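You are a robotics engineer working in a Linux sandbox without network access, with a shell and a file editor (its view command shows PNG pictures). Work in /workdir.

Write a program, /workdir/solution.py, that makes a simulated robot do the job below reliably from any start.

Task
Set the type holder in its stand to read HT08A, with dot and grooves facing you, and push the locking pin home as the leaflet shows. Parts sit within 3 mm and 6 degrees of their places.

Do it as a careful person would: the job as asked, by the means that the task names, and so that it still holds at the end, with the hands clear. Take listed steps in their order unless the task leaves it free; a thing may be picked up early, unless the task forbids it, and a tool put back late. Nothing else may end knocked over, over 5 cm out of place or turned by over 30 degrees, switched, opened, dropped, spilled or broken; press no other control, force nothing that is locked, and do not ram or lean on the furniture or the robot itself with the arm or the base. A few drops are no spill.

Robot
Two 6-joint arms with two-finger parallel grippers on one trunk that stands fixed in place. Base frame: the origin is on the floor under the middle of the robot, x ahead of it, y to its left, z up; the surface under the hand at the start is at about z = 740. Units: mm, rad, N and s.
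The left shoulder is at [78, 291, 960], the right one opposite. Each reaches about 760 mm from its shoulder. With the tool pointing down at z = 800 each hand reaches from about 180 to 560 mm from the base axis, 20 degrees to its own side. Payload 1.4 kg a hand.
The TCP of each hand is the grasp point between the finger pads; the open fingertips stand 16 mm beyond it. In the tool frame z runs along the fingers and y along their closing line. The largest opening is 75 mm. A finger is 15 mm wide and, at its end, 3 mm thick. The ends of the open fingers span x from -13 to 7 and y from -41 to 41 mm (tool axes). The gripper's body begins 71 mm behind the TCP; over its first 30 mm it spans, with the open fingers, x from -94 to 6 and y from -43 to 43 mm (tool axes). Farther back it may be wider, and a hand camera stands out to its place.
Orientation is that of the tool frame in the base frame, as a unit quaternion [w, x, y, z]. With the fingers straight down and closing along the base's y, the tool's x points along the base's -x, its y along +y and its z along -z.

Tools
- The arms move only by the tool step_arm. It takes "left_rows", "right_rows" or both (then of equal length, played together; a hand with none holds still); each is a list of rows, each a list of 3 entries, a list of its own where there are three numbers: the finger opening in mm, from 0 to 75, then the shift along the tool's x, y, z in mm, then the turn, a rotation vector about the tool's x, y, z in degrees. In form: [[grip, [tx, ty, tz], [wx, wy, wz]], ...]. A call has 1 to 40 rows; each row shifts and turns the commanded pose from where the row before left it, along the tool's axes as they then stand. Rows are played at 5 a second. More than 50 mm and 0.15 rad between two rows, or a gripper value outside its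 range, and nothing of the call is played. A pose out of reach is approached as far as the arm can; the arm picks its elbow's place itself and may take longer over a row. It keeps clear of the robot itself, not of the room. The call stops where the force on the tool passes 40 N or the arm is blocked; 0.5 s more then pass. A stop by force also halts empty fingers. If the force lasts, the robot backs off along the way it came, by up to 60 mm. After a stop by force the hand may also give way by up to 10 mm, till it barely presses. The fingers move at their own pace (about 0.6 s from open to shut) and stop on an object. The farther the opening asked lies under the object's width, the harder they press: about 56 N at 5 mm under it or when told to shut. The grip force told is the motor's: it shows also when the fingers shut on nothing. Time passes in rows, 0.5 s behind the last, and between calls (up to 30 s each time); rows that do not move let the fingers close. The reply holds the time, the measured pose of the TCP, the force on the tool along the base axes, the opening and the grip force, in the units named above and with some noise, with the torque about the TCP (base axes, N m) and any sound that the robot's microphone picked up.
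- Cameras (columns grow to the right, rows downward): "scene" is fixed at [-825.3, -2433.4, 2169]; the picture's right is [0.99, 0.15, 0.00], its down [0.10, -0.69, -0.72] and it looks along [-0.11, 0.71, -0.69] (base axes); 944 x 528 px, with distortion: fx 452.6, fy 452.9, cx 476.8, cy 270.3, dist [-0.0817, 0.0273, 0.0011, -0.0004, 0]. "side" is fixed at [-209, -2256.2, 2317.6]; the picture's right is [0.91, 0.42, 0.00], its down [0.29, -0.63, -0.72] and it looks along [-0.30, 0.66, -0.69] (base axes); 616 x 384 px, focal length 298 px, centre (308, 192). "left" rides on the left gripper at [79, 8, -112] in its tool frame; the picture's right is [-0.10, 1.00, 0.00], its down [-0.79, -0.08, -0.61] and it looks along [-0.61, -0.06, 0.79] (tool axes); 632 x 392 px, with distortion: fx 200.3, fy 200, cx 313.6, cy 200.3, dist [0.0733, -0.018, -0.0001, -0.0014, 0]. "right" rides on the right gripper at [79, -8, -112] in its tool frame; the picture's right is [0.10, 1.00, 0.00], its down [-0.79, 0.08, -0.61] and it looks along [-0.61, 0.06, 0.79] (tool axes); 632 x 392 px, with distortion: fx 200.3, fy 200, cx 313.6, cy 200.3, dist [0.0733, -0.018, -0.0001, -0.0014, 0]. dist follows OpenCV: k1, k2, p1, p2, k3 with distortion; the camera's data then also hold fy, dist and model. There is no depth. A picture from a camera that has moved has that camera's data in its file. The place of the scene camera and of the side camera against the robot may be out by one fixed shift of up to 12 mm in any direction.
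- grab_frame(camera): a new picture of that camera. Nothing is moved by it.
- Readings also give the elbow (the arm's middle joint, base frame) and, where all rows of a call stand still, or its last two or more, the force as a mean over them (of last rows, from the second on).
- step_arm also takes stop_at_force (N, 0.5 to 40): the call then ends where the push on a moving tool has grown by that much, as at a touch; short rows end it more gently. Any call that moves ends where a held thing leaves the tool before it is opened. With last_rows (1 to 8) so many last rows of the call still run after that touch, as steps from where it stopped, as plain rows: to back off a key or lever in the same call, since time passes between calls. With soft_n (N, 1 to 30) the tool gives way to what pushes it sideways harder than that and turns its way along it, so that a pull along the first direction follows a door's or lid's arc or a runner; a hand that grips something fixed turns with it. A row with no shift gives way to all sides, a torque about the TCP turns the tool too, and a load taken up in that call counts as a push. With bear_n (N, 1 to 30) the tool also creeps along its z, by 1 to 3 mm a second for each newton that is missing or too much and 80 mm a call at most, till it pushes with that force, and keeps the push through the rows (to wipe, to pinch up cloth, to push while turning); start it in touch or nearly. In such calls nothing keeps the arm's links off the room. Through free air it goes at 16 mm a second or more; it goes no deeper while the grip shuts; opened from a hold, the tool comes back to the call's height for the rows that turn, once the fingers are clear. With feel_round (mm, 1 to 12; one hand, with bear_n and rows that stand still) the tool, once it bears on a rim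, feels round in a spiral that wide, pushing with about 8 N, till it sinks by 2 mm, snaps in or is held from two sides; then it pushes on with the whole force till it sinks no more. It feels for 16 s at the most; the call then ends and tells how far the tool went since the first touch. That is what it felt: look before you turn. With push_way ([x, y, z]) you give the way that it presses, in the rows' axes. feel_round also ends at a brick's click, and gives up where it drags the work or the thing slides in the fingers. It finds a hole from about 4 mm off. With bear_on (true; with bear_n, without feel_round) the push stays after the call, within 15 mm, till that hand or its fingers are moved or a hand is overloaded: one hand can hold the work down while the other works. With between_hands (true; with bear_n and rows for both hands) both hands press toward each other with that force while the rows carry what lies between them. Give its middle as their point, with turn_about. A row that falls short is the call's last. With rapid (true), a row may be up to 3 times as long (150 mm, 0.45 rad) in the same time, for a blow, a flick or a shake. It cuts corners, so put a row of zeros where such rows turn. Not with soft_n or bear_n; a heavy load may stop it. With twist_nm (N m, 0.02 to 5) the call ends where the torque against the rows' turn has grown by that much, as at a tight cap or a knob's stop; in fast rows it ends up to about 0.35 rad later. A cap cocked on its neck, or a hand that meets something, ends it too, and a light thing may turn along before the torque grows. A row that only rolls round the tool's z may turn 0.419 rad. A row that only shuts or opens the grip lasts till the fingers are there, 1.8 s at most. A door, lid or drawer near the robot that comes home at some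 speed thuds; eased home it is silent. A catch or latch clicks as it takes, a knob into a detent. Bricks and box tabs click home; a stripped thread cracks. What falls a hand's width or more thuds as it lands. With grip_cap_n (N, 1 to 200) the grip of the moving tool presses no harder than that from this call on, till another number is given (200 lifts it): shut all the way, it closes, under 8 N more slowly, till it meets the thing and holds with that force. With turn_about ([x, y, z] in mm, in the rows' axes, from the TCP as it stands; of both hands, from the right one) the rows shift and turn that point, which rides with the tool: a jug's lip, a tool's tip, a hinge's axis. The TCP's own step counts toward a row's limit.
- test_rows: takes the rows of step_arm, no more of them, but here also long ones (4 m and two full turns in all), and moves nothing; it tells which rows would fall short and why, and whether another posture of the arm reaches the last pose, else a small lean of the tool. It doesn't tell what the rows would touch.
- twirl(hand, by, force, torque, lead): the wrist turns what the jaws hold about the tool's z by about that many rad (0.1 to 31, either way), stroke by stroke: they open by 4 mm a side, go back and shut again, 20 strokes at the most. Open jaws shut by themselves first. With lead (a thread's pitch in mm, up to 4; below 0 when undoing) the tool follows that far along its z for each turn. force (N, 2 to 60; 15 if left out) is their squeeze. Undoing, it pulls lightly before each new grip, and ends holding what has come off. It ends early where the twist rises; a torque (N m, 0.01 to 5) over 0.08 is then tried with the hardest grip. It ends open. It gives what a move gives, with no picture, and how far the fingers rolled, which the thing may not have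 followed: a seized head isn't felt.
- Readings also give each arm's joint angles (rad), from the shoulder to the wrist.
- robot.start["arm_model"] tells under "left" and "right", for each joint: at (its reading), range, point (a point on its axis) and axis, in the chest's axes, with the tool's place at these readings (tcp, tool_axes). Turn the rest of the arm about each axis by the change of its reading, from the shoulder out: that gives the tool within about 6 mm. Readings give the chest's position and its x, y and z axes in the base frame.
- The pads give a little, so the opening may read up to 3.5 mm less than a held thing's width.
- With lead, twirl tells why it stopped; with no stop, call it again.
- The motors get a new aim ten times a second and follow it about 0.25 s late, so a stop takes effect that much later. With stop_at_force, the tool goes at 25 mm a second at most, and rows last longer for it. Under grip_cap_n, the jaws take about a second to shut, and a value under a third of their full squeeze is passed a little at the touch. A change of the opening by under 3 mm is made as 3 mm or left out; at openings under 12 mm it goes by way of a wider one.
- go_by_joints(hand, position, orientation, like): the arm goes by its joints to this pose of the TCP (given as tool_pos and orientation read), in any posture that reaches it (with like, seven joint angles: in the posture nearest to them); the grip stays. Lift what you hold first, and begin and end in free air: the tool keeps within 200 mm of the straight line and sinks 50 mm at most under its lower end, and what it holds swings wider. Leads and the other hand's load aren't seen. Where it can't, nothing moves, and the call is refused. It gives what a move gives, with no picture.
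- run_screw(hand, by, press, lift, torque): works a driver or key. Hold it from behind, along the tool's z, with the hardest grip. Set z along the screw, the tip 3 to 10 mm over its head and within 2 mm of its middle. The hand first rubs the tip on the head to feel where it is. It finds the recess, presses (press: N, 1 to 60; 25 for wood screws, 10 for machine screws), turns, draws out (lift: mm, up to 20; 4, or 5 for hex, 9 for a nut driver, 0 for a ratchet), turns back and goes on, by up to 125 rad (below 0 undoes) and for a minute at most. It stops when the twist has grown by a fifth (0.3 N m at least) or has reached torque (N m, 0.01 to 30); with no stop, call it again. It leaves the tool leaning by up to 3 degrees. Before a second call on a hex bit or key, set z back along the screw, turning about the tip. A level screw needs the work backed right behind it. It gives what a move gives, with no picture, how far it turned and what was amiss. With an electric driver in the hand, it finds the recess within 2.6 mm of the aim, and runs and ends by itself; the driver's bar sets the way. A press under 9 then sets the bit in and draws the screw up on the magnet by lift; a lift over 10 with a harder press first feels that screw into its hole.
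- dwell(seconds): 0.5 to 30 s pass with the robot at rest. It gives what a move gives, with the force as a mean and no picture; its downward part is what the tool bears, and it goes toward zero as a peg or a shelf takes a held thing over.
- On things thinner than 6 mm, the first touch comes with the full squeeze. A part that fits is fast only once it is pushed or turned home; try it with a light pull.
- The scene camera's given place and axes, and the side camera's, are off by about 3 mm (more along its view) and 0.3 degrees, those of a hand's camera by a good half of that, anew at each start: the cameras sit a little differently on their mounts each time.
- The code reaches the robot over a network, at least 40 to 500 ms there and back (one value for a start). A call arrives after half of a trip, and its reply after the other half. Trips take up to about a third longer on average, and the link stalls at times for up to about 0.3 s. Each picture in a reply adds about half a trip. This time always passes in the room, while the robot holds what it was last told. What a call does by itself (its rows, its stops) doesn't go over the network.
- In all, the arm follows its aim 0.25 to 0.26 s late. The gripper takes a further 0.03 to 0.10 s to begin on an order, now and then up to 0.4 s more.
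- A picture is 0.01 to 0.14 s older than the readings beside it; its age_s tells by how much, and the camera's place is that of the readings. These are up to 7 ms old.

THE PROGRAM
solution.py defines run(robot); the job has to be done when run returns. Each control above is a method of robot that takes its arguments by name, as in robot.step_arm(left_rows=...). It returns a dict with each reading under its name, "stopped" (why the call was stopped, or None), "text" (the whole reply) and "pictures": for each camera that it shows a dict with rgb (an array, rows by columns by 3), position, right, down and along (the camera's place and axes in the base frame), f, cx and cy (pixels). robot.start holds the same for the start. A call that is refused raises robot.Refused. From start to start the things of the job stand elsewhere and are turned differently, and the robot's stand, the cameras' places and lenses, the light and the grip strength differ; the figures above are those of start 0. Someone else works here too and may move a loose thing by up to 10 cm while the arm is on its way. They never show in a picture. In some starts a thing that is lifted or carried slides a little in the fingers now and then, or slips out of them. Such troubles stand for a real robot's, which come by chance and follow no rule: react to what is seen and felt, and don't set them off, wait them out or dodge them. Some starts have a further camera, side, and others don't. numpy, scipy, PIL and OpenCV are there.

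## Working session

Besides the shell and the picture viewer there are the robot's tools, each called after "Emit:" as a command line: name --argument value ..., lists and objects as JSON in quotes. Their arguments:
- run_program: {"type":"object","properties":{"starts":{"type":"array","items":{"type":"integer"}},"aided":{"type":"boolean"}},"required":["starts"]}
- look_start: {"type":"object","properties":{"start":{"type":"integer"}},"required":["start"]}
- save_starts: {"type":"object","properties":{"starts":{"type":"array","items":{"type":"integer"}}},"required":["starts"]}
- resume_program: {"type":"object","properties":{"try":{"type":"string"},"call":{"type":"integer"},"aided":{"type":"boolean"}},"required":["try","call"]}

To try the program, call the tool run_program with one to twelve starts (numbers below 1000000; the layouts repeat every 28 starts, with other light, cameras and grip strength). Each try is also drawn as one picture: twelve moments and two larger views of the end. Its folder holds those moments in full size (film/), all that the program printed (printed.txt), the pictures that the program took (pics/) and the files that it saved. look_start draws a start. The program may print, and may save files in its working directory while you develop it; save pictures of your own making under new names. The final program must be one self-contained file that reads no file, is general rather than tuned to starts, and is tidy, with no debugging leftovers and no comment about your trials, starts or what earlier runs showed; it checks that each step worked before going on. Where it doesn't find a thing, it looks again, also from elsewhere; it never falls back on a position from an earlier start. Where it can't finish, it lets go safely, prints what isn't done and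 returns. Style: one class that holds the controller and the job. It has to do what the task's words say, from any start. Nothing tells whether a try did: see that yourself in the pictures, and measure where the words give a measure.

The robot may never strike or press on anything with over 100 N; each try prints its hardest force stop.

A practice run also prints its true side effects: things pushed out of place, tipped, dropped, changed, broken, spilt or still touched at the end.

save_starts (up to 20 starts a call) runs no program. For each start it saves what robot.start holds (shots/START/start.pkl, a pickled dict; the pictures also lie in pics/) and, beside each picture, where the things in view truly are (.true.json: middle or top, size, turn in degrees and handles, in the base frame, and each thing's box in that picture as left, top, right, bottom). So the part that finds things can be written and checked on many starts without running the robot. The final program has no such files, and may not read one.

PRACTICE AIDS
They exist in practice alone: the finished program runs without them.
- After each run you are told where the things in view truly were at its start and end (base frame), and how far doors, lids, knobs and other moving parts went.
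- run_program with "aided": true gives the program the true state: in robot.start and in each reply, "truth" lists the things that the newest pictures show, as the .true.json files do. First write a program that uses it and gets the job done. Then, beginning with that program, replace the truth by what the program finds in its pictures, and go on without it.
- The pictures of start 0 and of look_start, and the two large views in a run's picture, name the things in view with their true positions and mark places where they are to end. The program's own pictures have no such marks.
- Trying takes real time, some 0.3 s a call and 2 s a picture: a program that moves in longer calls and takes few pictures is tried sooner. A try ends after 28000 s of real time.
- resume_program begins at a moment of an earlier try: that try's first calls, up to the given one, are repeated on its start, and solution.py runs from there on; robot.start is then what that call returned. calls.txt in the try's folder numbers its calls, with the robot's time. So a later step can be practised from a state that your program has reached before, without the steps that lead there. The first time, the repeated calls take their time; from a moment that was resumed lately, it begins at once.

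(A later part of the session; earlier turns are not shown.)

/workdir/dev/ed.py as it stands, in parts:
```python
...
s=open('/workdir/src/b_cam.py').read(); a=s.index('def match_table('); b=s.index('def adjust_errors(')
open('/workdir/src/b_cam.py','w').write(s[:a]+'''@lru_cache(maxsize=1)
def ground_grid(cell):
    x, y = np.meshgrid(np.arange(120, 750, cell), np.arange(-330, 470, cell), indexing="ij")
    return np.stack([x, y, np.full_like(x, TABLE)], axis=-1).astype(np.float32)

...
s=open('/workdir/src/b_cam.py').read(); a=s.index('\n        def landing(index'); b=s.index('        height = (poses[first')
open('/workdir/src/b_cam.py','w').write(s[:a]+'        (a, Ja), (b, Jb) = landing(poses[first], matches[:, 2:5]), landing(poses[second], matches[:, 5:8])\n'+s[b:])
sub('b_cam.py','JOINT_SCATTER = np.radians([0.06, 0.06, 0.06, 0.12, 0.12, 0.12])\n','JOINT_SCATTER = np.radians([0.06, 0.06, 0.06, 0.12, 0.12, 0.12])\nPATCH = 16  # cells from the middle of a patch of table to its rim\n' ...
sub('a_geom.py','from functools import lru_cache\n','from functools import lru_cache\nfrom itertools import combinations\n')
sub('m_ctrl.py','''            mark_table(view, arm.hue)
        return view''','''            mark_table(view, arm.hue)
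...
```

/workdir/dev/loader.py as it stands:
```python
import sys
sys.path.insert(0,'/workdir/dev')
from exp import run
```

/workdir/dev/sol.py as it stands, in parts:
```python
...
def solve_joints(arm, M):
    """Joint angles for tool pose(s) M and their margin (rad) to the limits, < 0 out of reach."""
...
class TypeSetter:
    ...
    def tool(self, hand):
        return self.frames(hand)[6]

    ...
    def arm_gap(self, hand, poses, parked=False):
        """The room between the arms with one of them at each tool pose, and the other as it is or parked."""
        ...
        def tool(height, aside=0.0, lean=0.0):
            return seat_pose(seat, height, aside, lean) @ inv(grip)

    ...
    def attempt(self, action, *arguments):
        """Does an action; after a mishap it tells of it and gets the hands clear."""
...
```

Emit:
run_program --starts '[15,16]'

```text
start 15: the program ran to its end; ended at 986 s after 443 calls; force stops 0; side effects: none; picture: runs/069_start15/film.png
truly, at the start (base frame, mm): type holder middle [504.0, 127.0, 773.0], turned -47.0 degrees; figure eight type middle [319.0, -182.0, 761.0], turned 61.0 degrees; letter a type middle [254.0, -167.0, 761.0], turned 120.0 degrees; letter h type middle [262.0, -95.0, 761.0], turned -25.0 degrees; figure zero type middle [396.0, -42.0, 761.0], turned 158.0 degrees; letter t type middle [369.0, 165.0, 761.0], turned 137.0 degrees; locking pin middle [283.0, -6.0, 745.0], turned 66.0 degrees; letter m type middle [304.0, 163.0, 767.0], turned -83.0 degrees; letter x type middle [264.0, 111.0, 767.0], turned -83.0 degrees; letter v type middle [252.0, 202.0, 767.0], turned -83.0 degrees; type block middle [284.0, 137.0, 748.0], turned -83.0 degrees; pin rest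 middle [319.0, -55.0, 752.0], turned -83.0 degrees; chuck body middle [355.0, -268.0, 779.0], turned -90.0 degrees; medium collet middle [265.0, -265.0, 760.0], turned -90.0 degrees; holder block middle [450.0, 200.0, 759.0], turned -90.0 degrees; chuck body middle [425.0, -268.0, 779.0], turned -90.0 degrees
truly, at the end (base frame, mm): type holder middle [420.0, 50.0, 784.0], turned -90.0 degrees; figure eight type middle [419.0, 33.0, 818.0], turned -91.0 degrees; letter a type middle [420.0, 17.0, 818.0], turned -91.0 degrees; letter h type middle [420.0, 85.0, 818.0], turned -90.0 degrees; figure zero type middle [420.0, 50.0, 818.0], turned -90.0 degrees; letter t type middle [420.0, 68.0, 818.0], turned -91.0 degrees; locking pin middle [412.0, 39.0, 805.0], turned -90.0 degrees; large collet middle [265.0, -395.0, 760.0], turned -90.0 degrees; small collet middle [265.0, -330.0, 760.0], turned -90.0 degrees; chuck body middle [355.0, -268.0, 779.0], turned -90.0 degrees; medium collet middle [265.0, -265.0, 760.0], turned -90.0 degrees; knurled nut middle [270.0, -475.0, 752.0], turned -90.0 degrees; chuck body middle [425.0, -268.0, 779.0], turned -90.0 degrees; chuck block middle [425.0, -268.0, 755.0], turned -90.0 degrees; chuck body middle [495.0, -268.0, 779.0], turned -90.0 degrees; type block middle [284.0, 137.0, 748.0], turned -82.0 degrees
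The holder reads HT08A and is locked.

start 16: the program ran to its end; ended at 923 s after 440 calls; force stops 0; side effects: none; picture: runs/069_start16/film.png
truly, at the start (base frame, mm): type holder middle [584.0, 310.0, 773.0], turned -48.0 degrees; figure eight type middle [606.0, -61.0, 761.0], turned -100.0 degrees; letter a type middle [418.0, -179.0, 761.0], turned 156.0 degrees; letter h type middle [318.0, 209.0, 761.0], turned -14.0 degrees; figure zero type middle [499.0, 138.0, 761.0], turned 0.0 degrees; letter t type middle [283.0, -56.0, 761.0], turned 145.0 degrees; locking pin middle [496.0, -125.0, 745.0], turned 40.0 degrees; letter v type middle [367.0, 169.0, 767.0], turned -90.0 degrees; letter m type middle [413.0, 123.0, 767.0], turned -90.0 degrees; letter x type middle [367.0, 77.0, 767.0], turned -90.0 degrees; pin rest middle [400.0, -95.0, 752.0], turned -90.0 degrees; medium collet middle [365.0, -265.0, 760.0], turned -90.0 degrees; type block middle [390.0, 100.0, 748.0], turned -90.0 degrees; chuck body middle [455.0, -268.0, 779.0], turned -90.0 degrees; small collet middle [365.0, -330.0, 760.0], turned -90.0 degrees; holder block middle [550.0, 200.0, 759.0], turned -90.0 degrees
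truly, at the end (base frame, mm): type holder middle [520.0, 51.0, 784.0], turned -90.0 degrees; figure eight type middle [519.0, 34.0, 818.0], turned -90.0 degrees; letter a type middle [520.0, 17.0, 818.0], turned -90.0 degrees; letter h type middle [520.0, 85.0, 818.0], turned -91.0 degrees; figure zero type middle [520.0, 51.0, 818.0], turned -91.0 degrees; letter t type middle [520.0, 68.0, 818.0], turned -92.0 degrees; locking pin middle [512.0, 40.0, 805.0], turned -90.0 degrees; large collet middle [365.0, -395.0, 760.0], turned -90.0 degrees; small collet middle [365.0, -330.0, 760.0], turned -90.0 degrees; medium collet middle [365.0, -265.0, 760.0], turned -90.0 degrees; knurled nut middle [370.0, -475.0, 752.0], turned -90.0 degrees; chuck body middle [455.0, -268.0, 779.0], turned -90.0 degrees; letter v type middle [367.0, 169.0, 767.0], turned -90.0 degrees; chuck body middle [525.0, -268.0, 779.0], turned -90.0 degrees; chuck block middle [525.0, -268.0, 755.0], turned -90.0 degrees; letter m type middle [413.0, 123.0, 767.0], turned -90.0 degrees
The holder reads HT08A and is locked.
```

```bash
cd /workdir && cp solution.py dev/final_v1.py && cp dev/loader.py solution.py && ./L 13 '.' 067 | head -60
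```

```text
runs/067_start13
[62 t110] stock holder:0.75 pin:0.68 V:0.86 A:0.81 8:0.78 H:0.82 M:0.78 T:0.81 X:0.81 0:0.80 unread 0 stand [512.77  57.33 739.58] [ -0.08   0.17 -89.29]
[62 t110] == CK holder
[62 t110] plan holder left c5.0 o43 [ 0.   0.  -9.5] x[-1.   0.  -0.2] z[ 0.2  0.  -1. ] low [-0.0 -9.0 -0.0]
[64 t142]   place m136 [-0.7 -0.5 0.1 0.1 0.2 0.0] a0.80 n177 [-0.1 0.2 0.1 0.0 0.1 0.1]
[66 t143]   place m111 [-0.9 -0.5 0.3 0.2 0.1 0.0] a0.78 n177 [-0.2 0.1 0.0 0.1 0.0 0.1]
[76 t165]   grip w27.1 a0.67 anch 0.63/82 0.59/92 slip [-2.6 -0.1 -1.4 0.1 -0.0 0.1] corr [0.8 -2.2 -0.4 -0.2 -0.5 -0.3]
[79 t167]   grip w27.1 a0.56 anch 0.61/66 0.55/90 slip [0.5 -0.1 -0.7 -0.2 0.0 0.0] corr [1.4 -1.2 -2.5 -0.1 -0.4 0.2]
[88 t185]   lead False [-1.4 0.4 -3.1]-3 [-1.1 -1.3 -4.6]-2 [8.7 12.3 -6.5]-3
[89 t187] !! the holder didn't go in
[90 t190] == CK holder
[90 t190] plan holder left c4.4 oinf [ -1.75   0.14 -12.  ] x[-1.  -0.  -0.2] z[ 0.2 -0.  -1. ] low [-0.0 -9.0 -0.0]
[94 t193]   grip w27.1 a0.57 anch 0.58/65 0.59/82 slip [-0.4 0.0 0.4 0.2 -0.4 -0.2] corr [2.5 0.1 -2.7 0.2 -0.4 -0.0]
[97 t196]   grip w27.1 a0.63 anch 0.61/62 0.56/84 slip [0.3 -0.1 0.0 -0.2 0.4 -0.0] corr [1.9 -0.6 -1.4 -0.4 -0.2 -0.1]
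[102 t209]   lead False [-0.9 1.6 -5.4]-5 [-0.7 0.1 -8.5]-4 [16.5 24.0 -6.5]-1
[103 t212] !! the holder didn't go in
[104 t215] == CK holder
[104 t215] plan holder left c11.4 oinf [ -1.96   0.23 -11.59] x[-1.   0.  -0.2] z[ 0.2 -0.  -1. ] low [-0.0 -9.0 -0.0]
[108 t218]   grip w27.1 a0.64 anch 0.61/70 0.60/84 slip [-0.1 0.2 -0.0 0.5 -0.1 0.1] corr [1.6 -1.7 -0.5 -0.5 -0.4 -0.2]
[111 t221]   grip w27.1 a0.64 anch 0.57/61 0.56/88 slip [0.2 -0.0 -0.1 -0.3 0.2 0.2] corr [0.9 -0.6 -1.0 -0.0 -0.2 -0.0]
[122 t244]   lead True [-0.5 1.1 -5.1]-4 [0.7 -0.7 -7.5]-6 [3.8 2.9 -10.9]-5 [2.4 2.4 -11.1]-5 [0.8 0.3 -39.2]6
[130 t258]   seat a0.79 [0.59, 0.59] [0.2 0.0 -0.4 0.2 -0.6 -0.2] 
[130 t258] == CK H
[130 t258] plan H left c4.1 o30 [ 0.  0. 11.] x[-0.9  0.  -0.3] z[ 0.3  0.  -0.9] low [7.0 -7.0 0.0]
[132 t264]   place m116 [-1.9 0.3 0.6 0.0 -0.1 -0.1] a0.81 n90 [0.4 -0.3 -0.1 -0.2 -0.2 0.9]
[134 t266]   place m46 [-1.0 0.5 1.4 0.0 -0.0 -0.1] a0.81 n90 [0.4 -0.3 -0.1 -0.0 -0.1 0.1]
[149 t287]   grip w13.2 a0.65 anch 0.72/96 0.68/147 slip [-0.9 -0.1 1.6 0.4 1.3 -0.3] corr [2.0 1.5 -3.2 0.3 -0.4 -0.1]
[152 t290]   grip w13.2 a0.61 anch 0.64/68 0.68/148 slip [0.7 0.0 -1.3 0.0 -0.1 -0.1] corr [0.7 0.4 -1.1 0.5 -0.2 0.1]
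[163 t311]   lead True [-7.4 3.4 -2.5]5 [1.4 -0.9 -3.0]0 [2.9 -1.5 -6.4]-1 [1.5 -1.4 -11.3]6 [1.2 -1.0 -19.6]5
[171 t325]   seat a0.78 [0.7, 0.71] [0.3 0.2 0.7 -0.3 1.2 0.3] 
[171 t325] == CK T
[171 t325] plan T left c7.8 o30 [-0. -3. 18.] x[-0.  -1.  -0.2] z[ 0.   0.2 -1. ] low [7.0 -7.0 0.0]
[173 t334]   place m125 [0.0 0.9 0.1 0.1 0.1 -0.1] a0.77 n106 [-0.5 -0.5 -0.1 0.1 0.2 -0.1]
[175 t336]   place m91 [0.3 0.1 0.2 0.0 0.1 -0.0] a0.78 n106 [0.1 -0.4 -0.1 0.1 0.1 -0.5]
[184 t348] PLAY [456.98  35.15 880.04] [178.19  10.43  41.67] stopped in row 7 (left hand): the held thing left the tool; the commanded pose is now the measured one [] [254.5]
[184 t348] !! the left arm stopped short: stopped in row 7 (left hand): the held thing left the tool; the commanded pose is now the measured one
[187 t354] == CK T
[197 t370]   find T False unread 3
[197 t370] == CK T
[209 t418]   elev [26, 30, 88, 37, 72, 26] [240, 236, 186, 188, 222, 243]
[209 t418]   inspect T True a0.69 e32 [464.06  65.46 746.39] [ 90.08  -0.04 166.24]
[209 t418]   find T [464.06  65.46 746.39] [ 90.08  -0.04 166.24] unread 2
[209 t418] == CK T
[209 t418] plan NONE T [464.06  65.46 746.39] [ 90.08  -0.04 166.24]
[209 t418] plan NONE T [464.06  65.46 746.39] [ 90.08  -0.04 166.24]
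[209 t418] plan NONE T [541.04  57.72 753.96] [-5.16 90.   85.28]
[209 t418] plan NONE T [541.04  57.72 753.96] [-5.16 90.   85.28]
[209 t418] !! no way to grip the type T
[209 t418] == CK T
[221 t448]   find T False unread 3
[221 t448] == CK T
[223 t463]   elev [26] [240]
[223 t463]   inspect T True a0.74 e27 [464.35  65.72 746.48] [ 90.03  -0.   166.31]
[223 t463]   find T [464.35  65.72 746.48] [ 90.03  -0.   166.31] unread 2
[223 t463] == CK T
[223 t463] plan NONE T [464.35  65.72 746.48] [ 90.03  -0.   166.31]
[223 t463] plan NONE T [464.35  65.72 746.48] [ 90.03  -0.   166.31]
[223 t463] !! no way to grip the type T
[223 t463] == CK T
[235 t489]   find T False unread 3
```

```bash
cd /workdir && cat > dev/todo.py <<'EOF'
X.ck=lambda *a:None
op=X.play
def play(s,hand,aims):
    op(s,hand,aims); a=s.arms[hand]; q,m=solve_joints(a,np.array(aims))
    if X.seat: print(s.robot.n,len(aims),'q',np.degrees(a.q).round(1),'short',np.degrees(q[-1]-a.q).round(1),'margin',m.min().round(2),'gap',s.arm_gap(hand,[s.tool(hand)]).round(),s.reply[hand+'_ft_force'],[l for l in s.reply['text'].split('\n') if not l.startswith(('left_','right_','clock','chest'))])
X.play=play
print(np.degrees(j.arms['left'].limits).round().tolist())
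j.attempt(j.advance,'holder')
j.attempt(j.advance,'holder')
EOF
ls dev/ck/run/13_* | head -30
```

```text
dev/ck/run/13_109.7.pkl
dev/ck/run/13_189.8.pkl
dev/ck/run/13_214.6.pkl
dev/ck/run/13_258.4.pkl
dev/ck/run/13_325.1.pkl
dev/ck/run/13_353.7.pkl
dev/ck/run/13_369.9.pkl
dev/ck/run/13_418.0.pkl
dev/ck/run/13_447.5.pkl
dev/ck/run/13_463.0.pkl
dev/ck/run/13_489.0.pkl
dev/ck/run/13_503.7.pkl
dev/ck/run/13_528.2.pkl
dev/ck/run/13_543.8.pkl
dev/ck/run/13_568.2.pkl
dev/ck/run/13_583.6.pkl
dev/ck/run/13_608.2.pkl
dev/ck/run/13_656.3.pkl
dev/ck/run/13_681.1.pkl
dev/ck/run/13_729.4.pkl
dev/ck/run/13_750.2.pkl
dev/ck/run/13_790.1.pkl
dev/ck/run/13_797.6.pkl
dev/ck/run/13_822.6.pkl
dev/ck/run/13_837.5.pkl
```

Emit:
resume_program --try "067_start13" --call 62

```text
start 13: the program ran to its end; ended at 195 s after 50 calls; force stops 0; side effects: type holder is still touched; picture: runs/070_start13/film.png
truly, at the start (base frame, mm): type holder middle [481.0, 222.0, 773.0], turned 60.0 degrees; figure eight type middle [446.0, 295.0, 761.0], turned 14.0 degrees; letter a type middle [374.0, 245.0, 761.0], turned -81.0 degrees; letter h type middle [472.0, -67.0, 761.0], turned -46.0 degrees; figure zero type middle [298.0, 29.0, 761.0], turned 75.0 degrees; letter t type middle [457.0, 33.0, 761.0], turned 129.0 degrees; locking pin middle [430.0, -185.0, 745.0], turned 4.0 degrees; letter x type middle [367.0, 77.0, 767.0], turned -90.0 degrees; letter v type middle [367.0, 169.0, 767.0], turned -90.0 degrees; pin rest middle [400.0, -95.0, 752.0], turned -90.0 degrees; letter m type middle [413.0, 123.0, 767.0], turned -90.0 degrees; type block middle [390.0, 100.0, 748.0], turned -90.0 degrees; medium collet middle [365.0, -265.0, 760.0], turned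 -90.0 degrees; chuck body middle [455.0, -268.0, 779.0], turned -90.0 degrees; holder block middle [550.0, 200.0, 759.0], turned -90.0 degrees; small collet middle [365.0, -330.0, 760.0], turned -90.0 degrees
truly, at the end (base frame, mm): type holder middle [514.0, 49.0, 859.0], turned -90.0 degrees; letter h type middle [472.0, -67.0, 761.0], turned -46.0 degrees; figure zero type middle [298.0, 29.0, 761.0], turned 75.0 degrees; letter t type middle [457.0, 33.0, 761.0], turned 129.0 degrees; locking pin middle [430.0, -185.0, 745.0], turned 4.0 degrees; pin rest middle [400.0, -95.0, 752.0], turned -90.0 degrees; letter m type middle [413.0, 123.0, 767.0], turned -90.0 degrees; medium collet middle [365.0, -265.0, 760.0], turned -90.0 degrees; letter x type middle [367.0, 77.0, 767.0], turned -90.0 degrees; type block middle [390.0, 100.0, 748.0], turned -90.0 degrees; holder block middle [550.0, 200.0, 759.0], turned -90.0 degrees; chuck body middle [455.0, -268.0, 779.0], turned -90.0 degrees; small collet middle [365.0, -330.0, 760.0], turned -90.0 degrees; leaflet middle [741.0, 124.0, 873.0], turned -98.0 degrees; chuck body middle [525.0, -268.0, 779.0], turned -90.0 degrees; chuck block middle [525.0, -268.0, 755.0], turned -90.0 degrees
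```

```bash
cd /workdir && cut -c1-260 runs/070_start13/log.txt
```

```text
resume 109.7 /workdir/dev/ck/run/13_109.7.pkl
[[-173.0, 148.0], [-88.0, 118.0], [-12.0, 161.0], [-74.0, 102.0], [-88.0, 88.0], [-118.0, 118.0]]
[62 t110] plan holder left c5.0 o43 [ 0.   0.  -9.5] x[-1.   0.  -0.2] z[ 0.2  0.  -1. ] low [-0.0 -9.0 -0.0]
[64 t114]   place m133 [-0.5 -0.7 0.1 0.1 0.2 0.0] a0.79 n177 [-0.1 0.2 0.0 0.1 0.1 0.1]
[66 t116]   place m118 [-0.5 -0.1 0.2 0.1 0.1 0.1] a0.78 n177 [-0.1 0.0 0.1 0.1 -0.0 0.1]
[80 t140]   grip w27.1 a0.57 anch 0.60/85 0.57/87 slip [-1.1 -0.2 -0.8 -0.1 -0.2 0.2] corr [1.3 -1.3 -2.3 -0.1 -0.7 0.0]
[83 t143]   grip w27.1 a0.58 anch 0.62/61 0.54/89 slip [0.1 -0.0 -0.2 -0.1 0.1 -0.1] corr [0.8 -1.3 -2.1 -0.1 -0.5 0.1]
84 6 q [-32.7  47.2  52.4  62.5   2.3  52.5] short [ 0.  -0.  -0.1 -1.5 -0.7  0.7] margin 0.66 gap [67.] [-5.7, 4.1, -4.5] ["left joints allow a turn about the tool's z of: [1.047, -3.142]"]
85 2 q [-32.5  47.1  53.   61.9   2.3  52.6] short [ 0.1  0.1 -0.3 -1.2 -1.1  0.9] margin 0.67 gap [69.] [0.8, -0.3, -3.7] ["left joints allow a turn about the tool's z of: [1.047, -3.142]"]
86 2 q [-32.7  47.2  52.8  61.9   1.8  52.9] short [ 0.1 -0.1 -0.4 -1.2 -1.   0.9] margin 0.66 gap [71.] [-5.6, 3.2, -3.6] ["left joints allow a turn about the tool's z of: [1.047, -3.142]"]
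87 2 q [-33.   47.3  52.6  61.9   1.9  53.1] short [-0.1 -0.1 -0.3 -1.3 -1.2  0.7] margin 0.66 gap [68.] [3.0, -1.4, -2.8] ["left joints allow a turn about the tool's z of: [1.047, -3.142]"]
88 2 q [-32.9  47.4  52.6  61.9   1.8  53.1] short [-0.  -0.3 -0.  -1.3 -1.2  0.5] margin 0.67 gap [67.] [1.2, -0.8, -3.0] ["left joints allow a turn about the tool's z of: [1.047, -3.142]"]
89 2 q [-32.7  47.1  53.1  61.6   1.5  53.1] short [ 0.1 -0.4 -0.4 -1.  -1.   0.2] margin 0.67 gap [67.] [3.9, -2.6, -4.1] ["left joints allow a turn about the tool's z of: [1.047, -3.142]"]
90 7 q [-32.6  47.1  53.9  60.8   1.5  53. ] short [ 0.1  0.4 -0.3 -0.7 -0.8  0.3] margin 0.67 gap [68.] [-5.6, 1.7, 1.0] ["left joints allow a turn about the tool's z of: [1.047, -3.142]"]
91 20 q [-33.   46.5  55.4  59.9   1.9  52.6] short [ 0.  -0.5  0.1  1.7 -0.3 -0.8] margin 0.69 gap [66.] [3.0, -1.9, -4.6] ["left joints allow a turn about the tool's z of: [1.047, -2.967]"]
92 10 q [-29.9  70.7   7.9  87.9   9.   55.7] short [-0.   4.2 -7.6 11.4  0.5 -0.9] margin -0.25 gap [86.] [0.5, 0.2, -3.8] ["left joints allow a turn about the tool's z of: [1.047, 0.0]"]
[92 t160]   lead False [-1.3 3.0 -1.8]1 [-1.2 0.1 -3.8]-5 [18.5 28.0 -1.8]-4
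[93 t163] !! the holder didn't go in
the holder didn't go in
[94 t166] plan holder left c4.4 oinf [ -0.87   0.16 -10.71] x[-1.  -0.  -0.2] z[ 0.2 -0.  -1. ] low [-0.0 -9.0 -0.0]
[98 t169]   grip w27.1 a0.61 anch 0.60/71 0.57/90 slip [0.2 0.1 -0.2 0.3 0.2 0.2] corr [0.8 -0.3 -2.1 -0.0 -0.2 -0.1]
[101 t172]   grip w27.1 a0.57 anch 0.60/62 0.55/90 slip [-0.1 0.0 0.2 0.1 -0.1 -0.1] corr [2.4 -0.6 -2.5 -0.1 -0.4 0.0]
102 5 q [-32.7  46.9  53.2  61.3   1.7  52.7] short [ 0.1 -0.1 -0.  -0.9 -1.2 -0.2] margin 0.68 gap [68.] [1.2, -1.1, -2.8] ["left joints allow a turn about the tool's z of: [1.047, -2.967]"]
103 2 q [-32.7  46.9  53.8  61.2   1.7  52.7] short [-0.  -0.1 -0.2 -1.1 -1.3 -0.2] margin 0.69 gap [67.] [1.9, -0.9, -3.4] ["left joints allow a turn about the tool's z of: [1.047, -2.967]"]
104 2 q [-32.8  46.8  53.3  61.1   1.8  52.8] short [-0.  -0.1 -0.1 -1.3 -1.4 -0.3] margin 0.68 gap [69.] [-4.6, 3.3, -4.3] ["left joints allow a turn about the tool's z of: [1.047, -2.967]"]
105 2 q [-33.1  46.9  53.7  61.    1.7  52.6] short [-0.  -0.1 -0.2 -1.3 -1.2 -0.1] margin 0.68 gap [67.] [3.1, -2.0, -3.3] ["left joints allow a turn about the tool's z of: [1.047, -2.967]"]
106 2 q [-33.2  46.8  53.9  60.7   1.5  52.5] short [-0.1 -0.1 -0.8 -0.9 -1.2  0. ] margin 0.68 gap [66.] [-2.8, 2.8, -4.4] ["left joints allow a turn about the tool's z of: [1.047, -2.967]"]
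107 2 q [-33.2  46.9  53.6  61.    1.6  52.7] short [ 0.  -0.1 -0.7 -0.4 -1.1  0.2] margin 0.67 gap [66.] [0.1, 0.5, -4.8] ["left joints allow a turn about the tool's z of: [1.047, -2.967]"]
108 7 q [-33.1  46.9  54.7  60.2   1.6  52.6] short [ 0.   0.3 -0.7 -0.8 -0.9  0.3] margin 0.68 gap [64.] [-0.4, -0.2, -2.8] ["left joints allow a turn about the tool's z of: [1.047, -2.967]"]
109 20 q [-33.4  46.3  56.3  58.9   1.1  52.4] short [-0.1 -0.4 -0.2  1.8  0.4 -0.6] margin 0.71 gap [63.] [7.0, -4.4, -4.4] ["left joints allow a turn about the tool's z of: [1.047, -2.967]"]
110 10 q [-30.3  69.3  11.7  87.1   8.4  55.1] short [-0.   1.  -2.3  6.9  0.8 -0.4] margin -0.08 gap [82.] [-2.6, 1.1, -5.1] ["left joints allow a turn about the tool's z of: [1.047, 0.0]"]
[110 t189]   lead False [-0.5 0.4 -2.8]-3 [-1.7 0.1 -5.1]-4 [13.0 20.1 -6.4]-5
[111 t192] !! the holder didn't go in
the holder didn't go in
[112 t195] end 50
```

```bash
cd /workdir && cat src/d_shape.py
```

```text
# ---------------------------------------------------------------- the parts' shapes
# Seen from the front, x runs to the right, y to the back and z up. An edge sample holds its
# point, its direction, the normals of its two faces and, if known, the way to its darker side.

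TYPE_HALF = np.array([7.0, 7.0, 21.5])
HEAD_HALF = np.array([47.0, 13.5, 13.5])
SHANK_RADIUS, HOLDER_HEIGHT = 9.0, 67.0
SLOT_PITCH, SLOT_HALF, SLOT_DEPTH = 17.1, 7.3, 20.0
PIN_HOLE = np.array([47.0, -8.0, -10.7])
PIN_SHAFT, PIN_HEAD, PIN_HEAD_RADIUS = 90.0, 18.0, 7.0
PLATE, SEAT, RAILS = 7.6, 48.5, 53.0


def edge(a, b, first, second, dark=(0, 0, 0), gap=2.5):
    a, b = np.array(a, float), np.array(b, float)
    length = norm(b - a)
    count = max(1, round((length - 2) / gap))
    along = 1 + (np.arange(count) + 0.5) * (length - 2) / count
    return np.array([[a + unit(b - a) * t, unit(b - a), first, second, dark] for t in along])


def box_edges(low, high, skip=(), dark=False, gap=2.5):
    """The edges of a box but those of the faces (axis, 0 for low or 1 for high) in skip."""
    corners, edges = np.array([low, high], float), []
    for k in range(3):
        i, j = (k + 1) % 3, (k + 2) % 3
        for a, b in ((0, 0), (0, 1), (1, 0), (1, 1)):
            if (i, a) not in skip and (j, b) not in skip:
                ends = corners.copy()
                ends[:, i], ends[:, j] = corners[a, i], corners[b, j]
                first, second = np.eye(3)[i] * (2 * a - 1), np.eye(3)[j] * (2 * b - 1)
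                edges.append(edge(*ends, first, second, -dark * unit(first + second), gap))
    return np.vstack(edges)


def ring(centre, normal, radius, rim=False, dark=False):
    u = unit(np.cross(normal, [0.3, 0.5, 0.8]))
    angles = np.linspace(0, 2 * np.pi, int((3 + 3 * rim) * radius), endpoint=False)
    spokes = np.outer(np.cos(angles), u) + np.outer(np.sin(angles), np.cross(normal, u))
    return np.array([[centre + radius * d, np.cross(normal, d), normal, d if rim else normal,
                      -dark * unit(d + rim * normal)] for d in spokes])


def make_shape(edges, boxes, rods=(), hiding=None):
    """boxes enclose the thing; the first `hiding` of them also hide what is behind them.

    A rod has two ends, a radius, and 1 if it is darker than its surroundings or -1 if lighter."""
    lines = [edge(a, b, EZ, -EZ, gap=5) for a, b, radius, _ in rods if radius < 3]
    return Record(edges=np.vstack(edges), sketch=np.vstack([np.vstack(edges)[::3], *lines]), rods=rods,
                  boxes=np.array(boxes, float), hiding=np.array(boxes[:hiding], float),
                  radius=norm(np.abs(boxes).max(axis=(0, 1))),
                  skin=np.vstack([box_skin(*box, 7.0) for box in boxes]))


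def sighting(shape, pose, name=None):
    """A thing at a pose. It is sure once its name and the way it faces are known."""
    return Record(shape=shape, pose=pose, name=name, sure=False, inspected=False, lifted=False,
                  tally=0, evidence=0, agreement=0)


def block_shape(length, depth, height):
    box = (-length / 2, -depth / 2, 0), (length / 2, depth / 2, height)
    return make_shape([box_edges(*box, [(2, 0)], gap=4)], [box])


def holder_shape():
    head = (-HEAD_HALF - [0, 0, 13.5], HEAD_HALF - [0, 0, 13.5])
    edges = [box_edges(*head, gap=3.5), ring([0, -13.5, -11], -EY, 5), ring(PIN_HOLE, EX, 4)]
    for slot in range(-2, 3):
        for out in (EX, EY, -EX, -EY):
            middle, half = slot * SLOT_PITCH * EX + SLOT_HALF * out, SLOT_HALF * np.cross(EZ, out)
            edges.append(edge(middle - half, middle + half, EZ, EZ, -out, 3.5))
    return make_shape(edges, [head, ((-9, -9, -HOLDER_HEIGHT), (9, 9, -27))],
                      [((0, 0, -62), (0, 0, -29), SHANK_RADIUS, 0)], hiding=1)


def stand_shape():
    plate, body = ((-61.5, -36.5, 0), (61.5, 36.5, PLATE)), ((-34, -21.5, PLATE), (34, 21.5, SEAT))
    rails = [((-34, y, SEAT), (34, y + 7.5, RAILS)) for y in (-21.5, 14)]
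    edges = [box_edges(*plate, [(2, 0)], gap=5), box_edges(*body, [(2, 1)], gap=4),
             ring(SEAT * EZ, EZ, 9.55, dark=True), ring([0, -21.5, 35.3], -EY, 5)]
    edges += [box_edges(*rail, [(2, 0)], gap=5) for rail in rails]
    for side in (-1, 1):
        edges += [edge([34 * side, -14, SEAT], [34 * side, 14, SEAT], side * EX, EZ, gap=4),
                  ring([50 * side, 0, PLATE + 1], EZ, 5.5)]
    bolts = [((x - 6, -6, PLATE), (x + 6, 6, PLATE + 5)) for x in (-50, 50)]
    return make_shape(edges, [plate, body, *rails, *bolts], hiding=4)


def pin_shape():
    head = ((0, -7, -7), (PIN_HEAD, 7, 7))
    return make_shape([ring(0 * EX, -EX, 7, rim=True, dark=True), ring(PIN_HEAD * EX, EX, 7, rim=True, dark=True)],
                      [((0, -5, -5), (PIN_HEAD, 5, 5)), head, ((-PIN_SHAFT, -2.5, -2.5), (0, 2.5, 2.5))],
                      [((-84, 0, 0), (-1, 0, 0), 1.9, -1), ((0, 0, 0), (PIN_HEAD, 0, 0), 7.0, 1)], hiding=1)


TYPE = make_shape([box_edges(-TYPE_HALF, TYPE_HALF, dark=True)], [(-TYPE_HALF, TYPE_HALF)])
HOLDER, STAND, PIN = holder_shape(), stand_shape(), pin_shape()
TYPE_BLOCK, HOLDER_BLOCK = block_shape(176, 84, 16), block_shape(68, 68, 38)


def behind(P, eye, boxes):
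    """Which points a box hides from the eye."""
    way = eye - P
    way = np.where(np.abs(way) < 1e-6, 1e-6, way)
    a, b = (boxes[:, None, 0] + 0.3 - P) / way, (boxes[:, None, 1] - 0.3 - P) / way
    enter, leave = np.minimum(a, b).max(axis=2), np.maximum(a, b).min(axis=2)
    return np.any((leave > np.maximum(enter, 0)) & (enter < 1), axis=0)


def in_sight(view, P, others):
    seen = lookup(view.clear, project(view, P)) > 0
    for other in others:
        back = inv(other.pose)
        seen &= ~behind(apply(back, P), apply(back, view.pose[:3, 3]), other.shape.hiding)
    return seen


def facing(edges, eye):
    """Which edge samples show to the eye(s); those of a dark thing only on its outline."""
    toward = unit(eye[..., None, :] - edges[:, 0])
    first, second = np.sum(toward * edges[:, 2], axis=-1), np.sum(toward * edges[:, 3], axis=-1)
    outline_only = edges[:, 4].any(axis=1) & np.any(edges[:, 2] != edges[:, 3], axis=1)
    return np.where(outline_only, first * second < 0, np.maximum(first, second) > 0.12)


def outline(shape, pose, view, others=()):
    """Points, directions and darker sides of the edges that a view shows, in the base frame."""
    eye = apply(inv(pose), view.pose[:3, 3])
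    edges = [shape.edges[facing(shape.edges, eye)]]
    for a, b, radius, dark in shape.rods:
        axis = edge(a, b, EZ, EZ, gap=3.0 if dark < 1 else 1.3)
        across = eye - a - axis[0, 1] * ((eye - a) @ axis[0, 1])
        near = min(radius / norm(across), 1)
        for side in (-1, 1):
            out = near * unit(across) + side * np.sqrt(1 - near ** 2) * np.cross(axis[0, 1], unit(across))
            edges.append(axis + np.outer((radius, 0, 0, 0, -dark), out))
    edges = np.vstack(edges)
    edges = edges[~behind(edges[:, 0], eye, shape.hiding)]
    P = apply(pose, edges[:, 0])
    seen = in_sight(view, P, others)
    return P[seen], edges[seen, 1] @ pose[:3, :3].T, edges[seen, 4] @ pose[:3, :3].T


def silhouette(view, things, grow=0):
    mask = np.zeros_like(view.clear)
    for thing in things:
        for box in thing.shape.boxes:
            fill_hull(mask, project(view, apply(thing.pose, box_skin(*box, 30.0))))
    return dilate(mask, 2 * grow + 1)


# ---------------------------------------------------------------- fitting shapes to pictures

DARK_SIDE = np.array([(0.6, 0.6, 0.6), (0.6, 0.6, -1.2)])  # a dark thing has less light or, if it shines, less yellow


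def add_edges(view):
    """The picture's grain, and its edge directions as doubled angles, sharp and blurred."""
    view.smooth = blur(view.rgb, 0.6)
    view.grain = 3 + 3 * np.median(norm(view.smooth[:170:2, 2::2] - view.smooth[:170:2, 1:-1:2]))
    dv, du = np.gradient(view.smooth, axis=(0, 1))
    uu, vv, uv = (np.sum(a * b, axis=2) for a, b in ((du, du), (dv, dv), (du, dv)))
    power = uu + vv
    field = np.dstack([vv - uu, -2 * uv]) / (np.maximum(power, 2 * blur(power, 1.5)) + view.grain ** 2)[..., None]
    field = (field * view.clear[..., None]).astype(np.float32)
    view.fields = [field, blur(field, 1.5)]


def fit_for(shape, views):
    """The views to fit a shape in. For the pin they show blue over red: brass dark, steel light and no shadows."""
    if shape is not PIN:
        return views
    for view in views:
        if not hasattr(view, "tinted"):
            smooth = blur(view.rgb, 0.7) + 5
            view.tinted = Record(lens=view.lens, clear=view.clear,
                                 rgb=np.dstack([150 * np.minimum(smooth[..., 2] / smooth[..., 0], 1.3)] * 3))
            add_edges(view.tinted)
        view.tinted.pose = view.pose
    return [view.tinted for view in views]


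def doubled(along):
    along = unit(along)
    return np.stack([along[..., 0] ** 2 - along[..., 1] ** 2, 2 * along[..., 0] * along[..., 1]], axis=-1)


def outlines(things, view, others=()):
    parts = [outline(detailed(t), t.pose, view, [o for o in (*things, *others) if o is not t]) for t in things]
    return [np.vstack(column) for column in zip(*parts)]


def best_offset(things, views, offsets, others=()):
    """The offset that lays the things' edges best on those of the pictures."""
    total = np.zeros(len(offsets))
    for view in views:
        P, directions, _ = outlines(things, view, others)
        if len(P):
            along = doubled(project(view, P + 0.5 * directions) - project(view, P))
            total += np.sum(sample(view.fields[0], project(view, P + offsets[:, None])) * along, axis=(1, 2))
    return offsets[np.argmax(total * (1 - 0.15 * (norm(offsets) / norm(offsets).max()) ** 2))]


def across_view(view, point, reach, step=0.7):
    """Offsets of a point at right angles to the line of sight."""
    sight = unit(point - view.pose[:3, 3])
    u = unit(np.cross(sight, view.pose[:3, 0]))
    steps = np.arange(-round(reach / step), round(reach / step) + 1) * step
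    return lattice(steps, steps) @ np.array([u, np.cross(sight, u)])


def find_edges(view, P, directions, darker, reach):
    """For each sample: the picture's normal, the way along it to the edge, the edge's weight."""
    uv = project(view, P)
    along = unit(project(view, P + 0.5 * directions) - uv)
    normal = along[:, ::-1] * [-1, 1]
    steps = np.arange(-reach - 1, reach + 1.01, 0.5)
    across = uv[:, None] + normal[:, None] * steps[:, None]
    profile = sum(sample(view.smooth, across + k * along[:, None], cv2.INTER_CUBIC) for k in (-0.7, 0.7)) / 2
    slope = profile[:, 2:] - profile[:, :-2]
    sense = np.sign(np.sum((project(view, P + darker) - uv) * normal, axis=1))[:, None]
    darkening = np.max(-sense[..., None] * slope @ DARK_SIDE.T, axis=2, initial=0)
    strength = np.where(darker.any(axis=1)[:, None], darkening, norm(slope))
    inner, steps = strength[:, 1:-1], steps[2:-2]
    peaks = (inner >= strength[:, :-2]) & (inner > strength[:, 2:])
    merit = peaks * inner / (inner + 2 * view.grain) * np.exp(-(steps / reach) ** 2)
    best, rows = merit.argmax(axis=1), np.arange(len(P))
    peak = strength[rows, best + 1]
    offset = steps[best] + np.clip(0.5 * peak_offset(strength[rows, best], peak, strength[rows, best + 2]), -0.3, 0.3)
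    return normal, offset, (merit.max(axis=1) > 0) * peak ** 2 / (peak ** 2 + view.grain ** 2)


def spread(move, degrees, axes=np.eye(4)):
    """The information matrix of a pose known within so many mm and degrees along some axes."""
    R = np.kron(np.eye(2), axes[:3, :3])
    return R @ np.diag(1 / np.r_[np.ones(3) * move, np.ones(3) * np.radians(degrees)] ** 2) @ R.T


LOOSE, RESTING = spread(10, 12), spread((10, 10, 0.5), (0.3, 0.3, 12))


def fit(things, views, prior=LOOSE, start=(0, 0, 0), reaches=(4, 3, 2, 2, 1.5, 1.5), others=(), wobble=0.5):
    """The twist that lays things, moved as one, on the pictures' edges; the share and number of edge samples.

    wobble is the expected shift (pixels) of each picture as a whole."""
    x, agreement = np.r_[start, 0.0, 0.0, 0.0], 0.0
    for reach in reaches:
        H, g = prior, -prior @ x
        moved = twisted(things[0].pose, x)
        placed = [sighting(detailed(t), moved @ inv(things[0].pose) @ t.pose) for t in things]
        agreeing, total = 0.0, 10.0
        for view in views:
            P, directions, darker = outlines(placed, view, others)
            if len(P) < 6:
                continue
            normal, offset, weight = find_edges(view, P, directions, darker, reach)
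            agreeing, total = agreeing + np.sum(weight * np.exp(-offset ** 2)), total + len(P)
            uv = project(view, P)
            slope = np.stack([np.sum((project(view, P + 0.5 * d) - uv) * normal, axis=1) * 2 for d in np.eye(3)], 1)
            J = np.c_[slope, np.cross(P - moved[:3, 3], slope), normal]
            weight = weight / (1 + (offset / (0.3 * reach)) ** 2) / 0.6 ** 2
            A, b = J.T @ (weight[:, None] * J), J.T @ (weight * offset)
            own = A[:6, 6:] @ np.linalg.inv(A[6:, 6:] + np.eye(2) / wobble ** 2)
            H, g = H + A[:6, :6] - own @ A[6:, :6], g + b[:6] - own @ b[6:]
        x, agreement = x + np.linalg.solve(H, g), agreeing / total
    return x, agreement, total


def refit(thing, views, prior=LOOSE, offsets=None, others=(), **options):
    views = fit_for(thing.shape, views)
    start = (0, 0, 0) if offsets is None else best_offset([thing], views, offsets, others)
    x, thing.agreement, thing.samples = fit([thing], views, prior, start, others=others, **options)
    thing.pose = twisted(thing.pose, x)
    return thing


def anchor(view, things, others=()):
    """Corrects a view's place by things whose places are known; gives whether they showed well enough."""
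    start = best_offset(things, [view], across_view(view, things[0].pose[:3, 3], 8), others)
    x, view.agreement, samples = fit(things, [view], spread(2, 0.4), start, (2, 2, 1.5, 1.5), others, wobble=0.01)
    if view.agreement < 0.25 or samples < 70:
        return False
    view.pose = things[0].pose @ inv(twisted(things[0].pose, x)) @ view.pose
    return True
```

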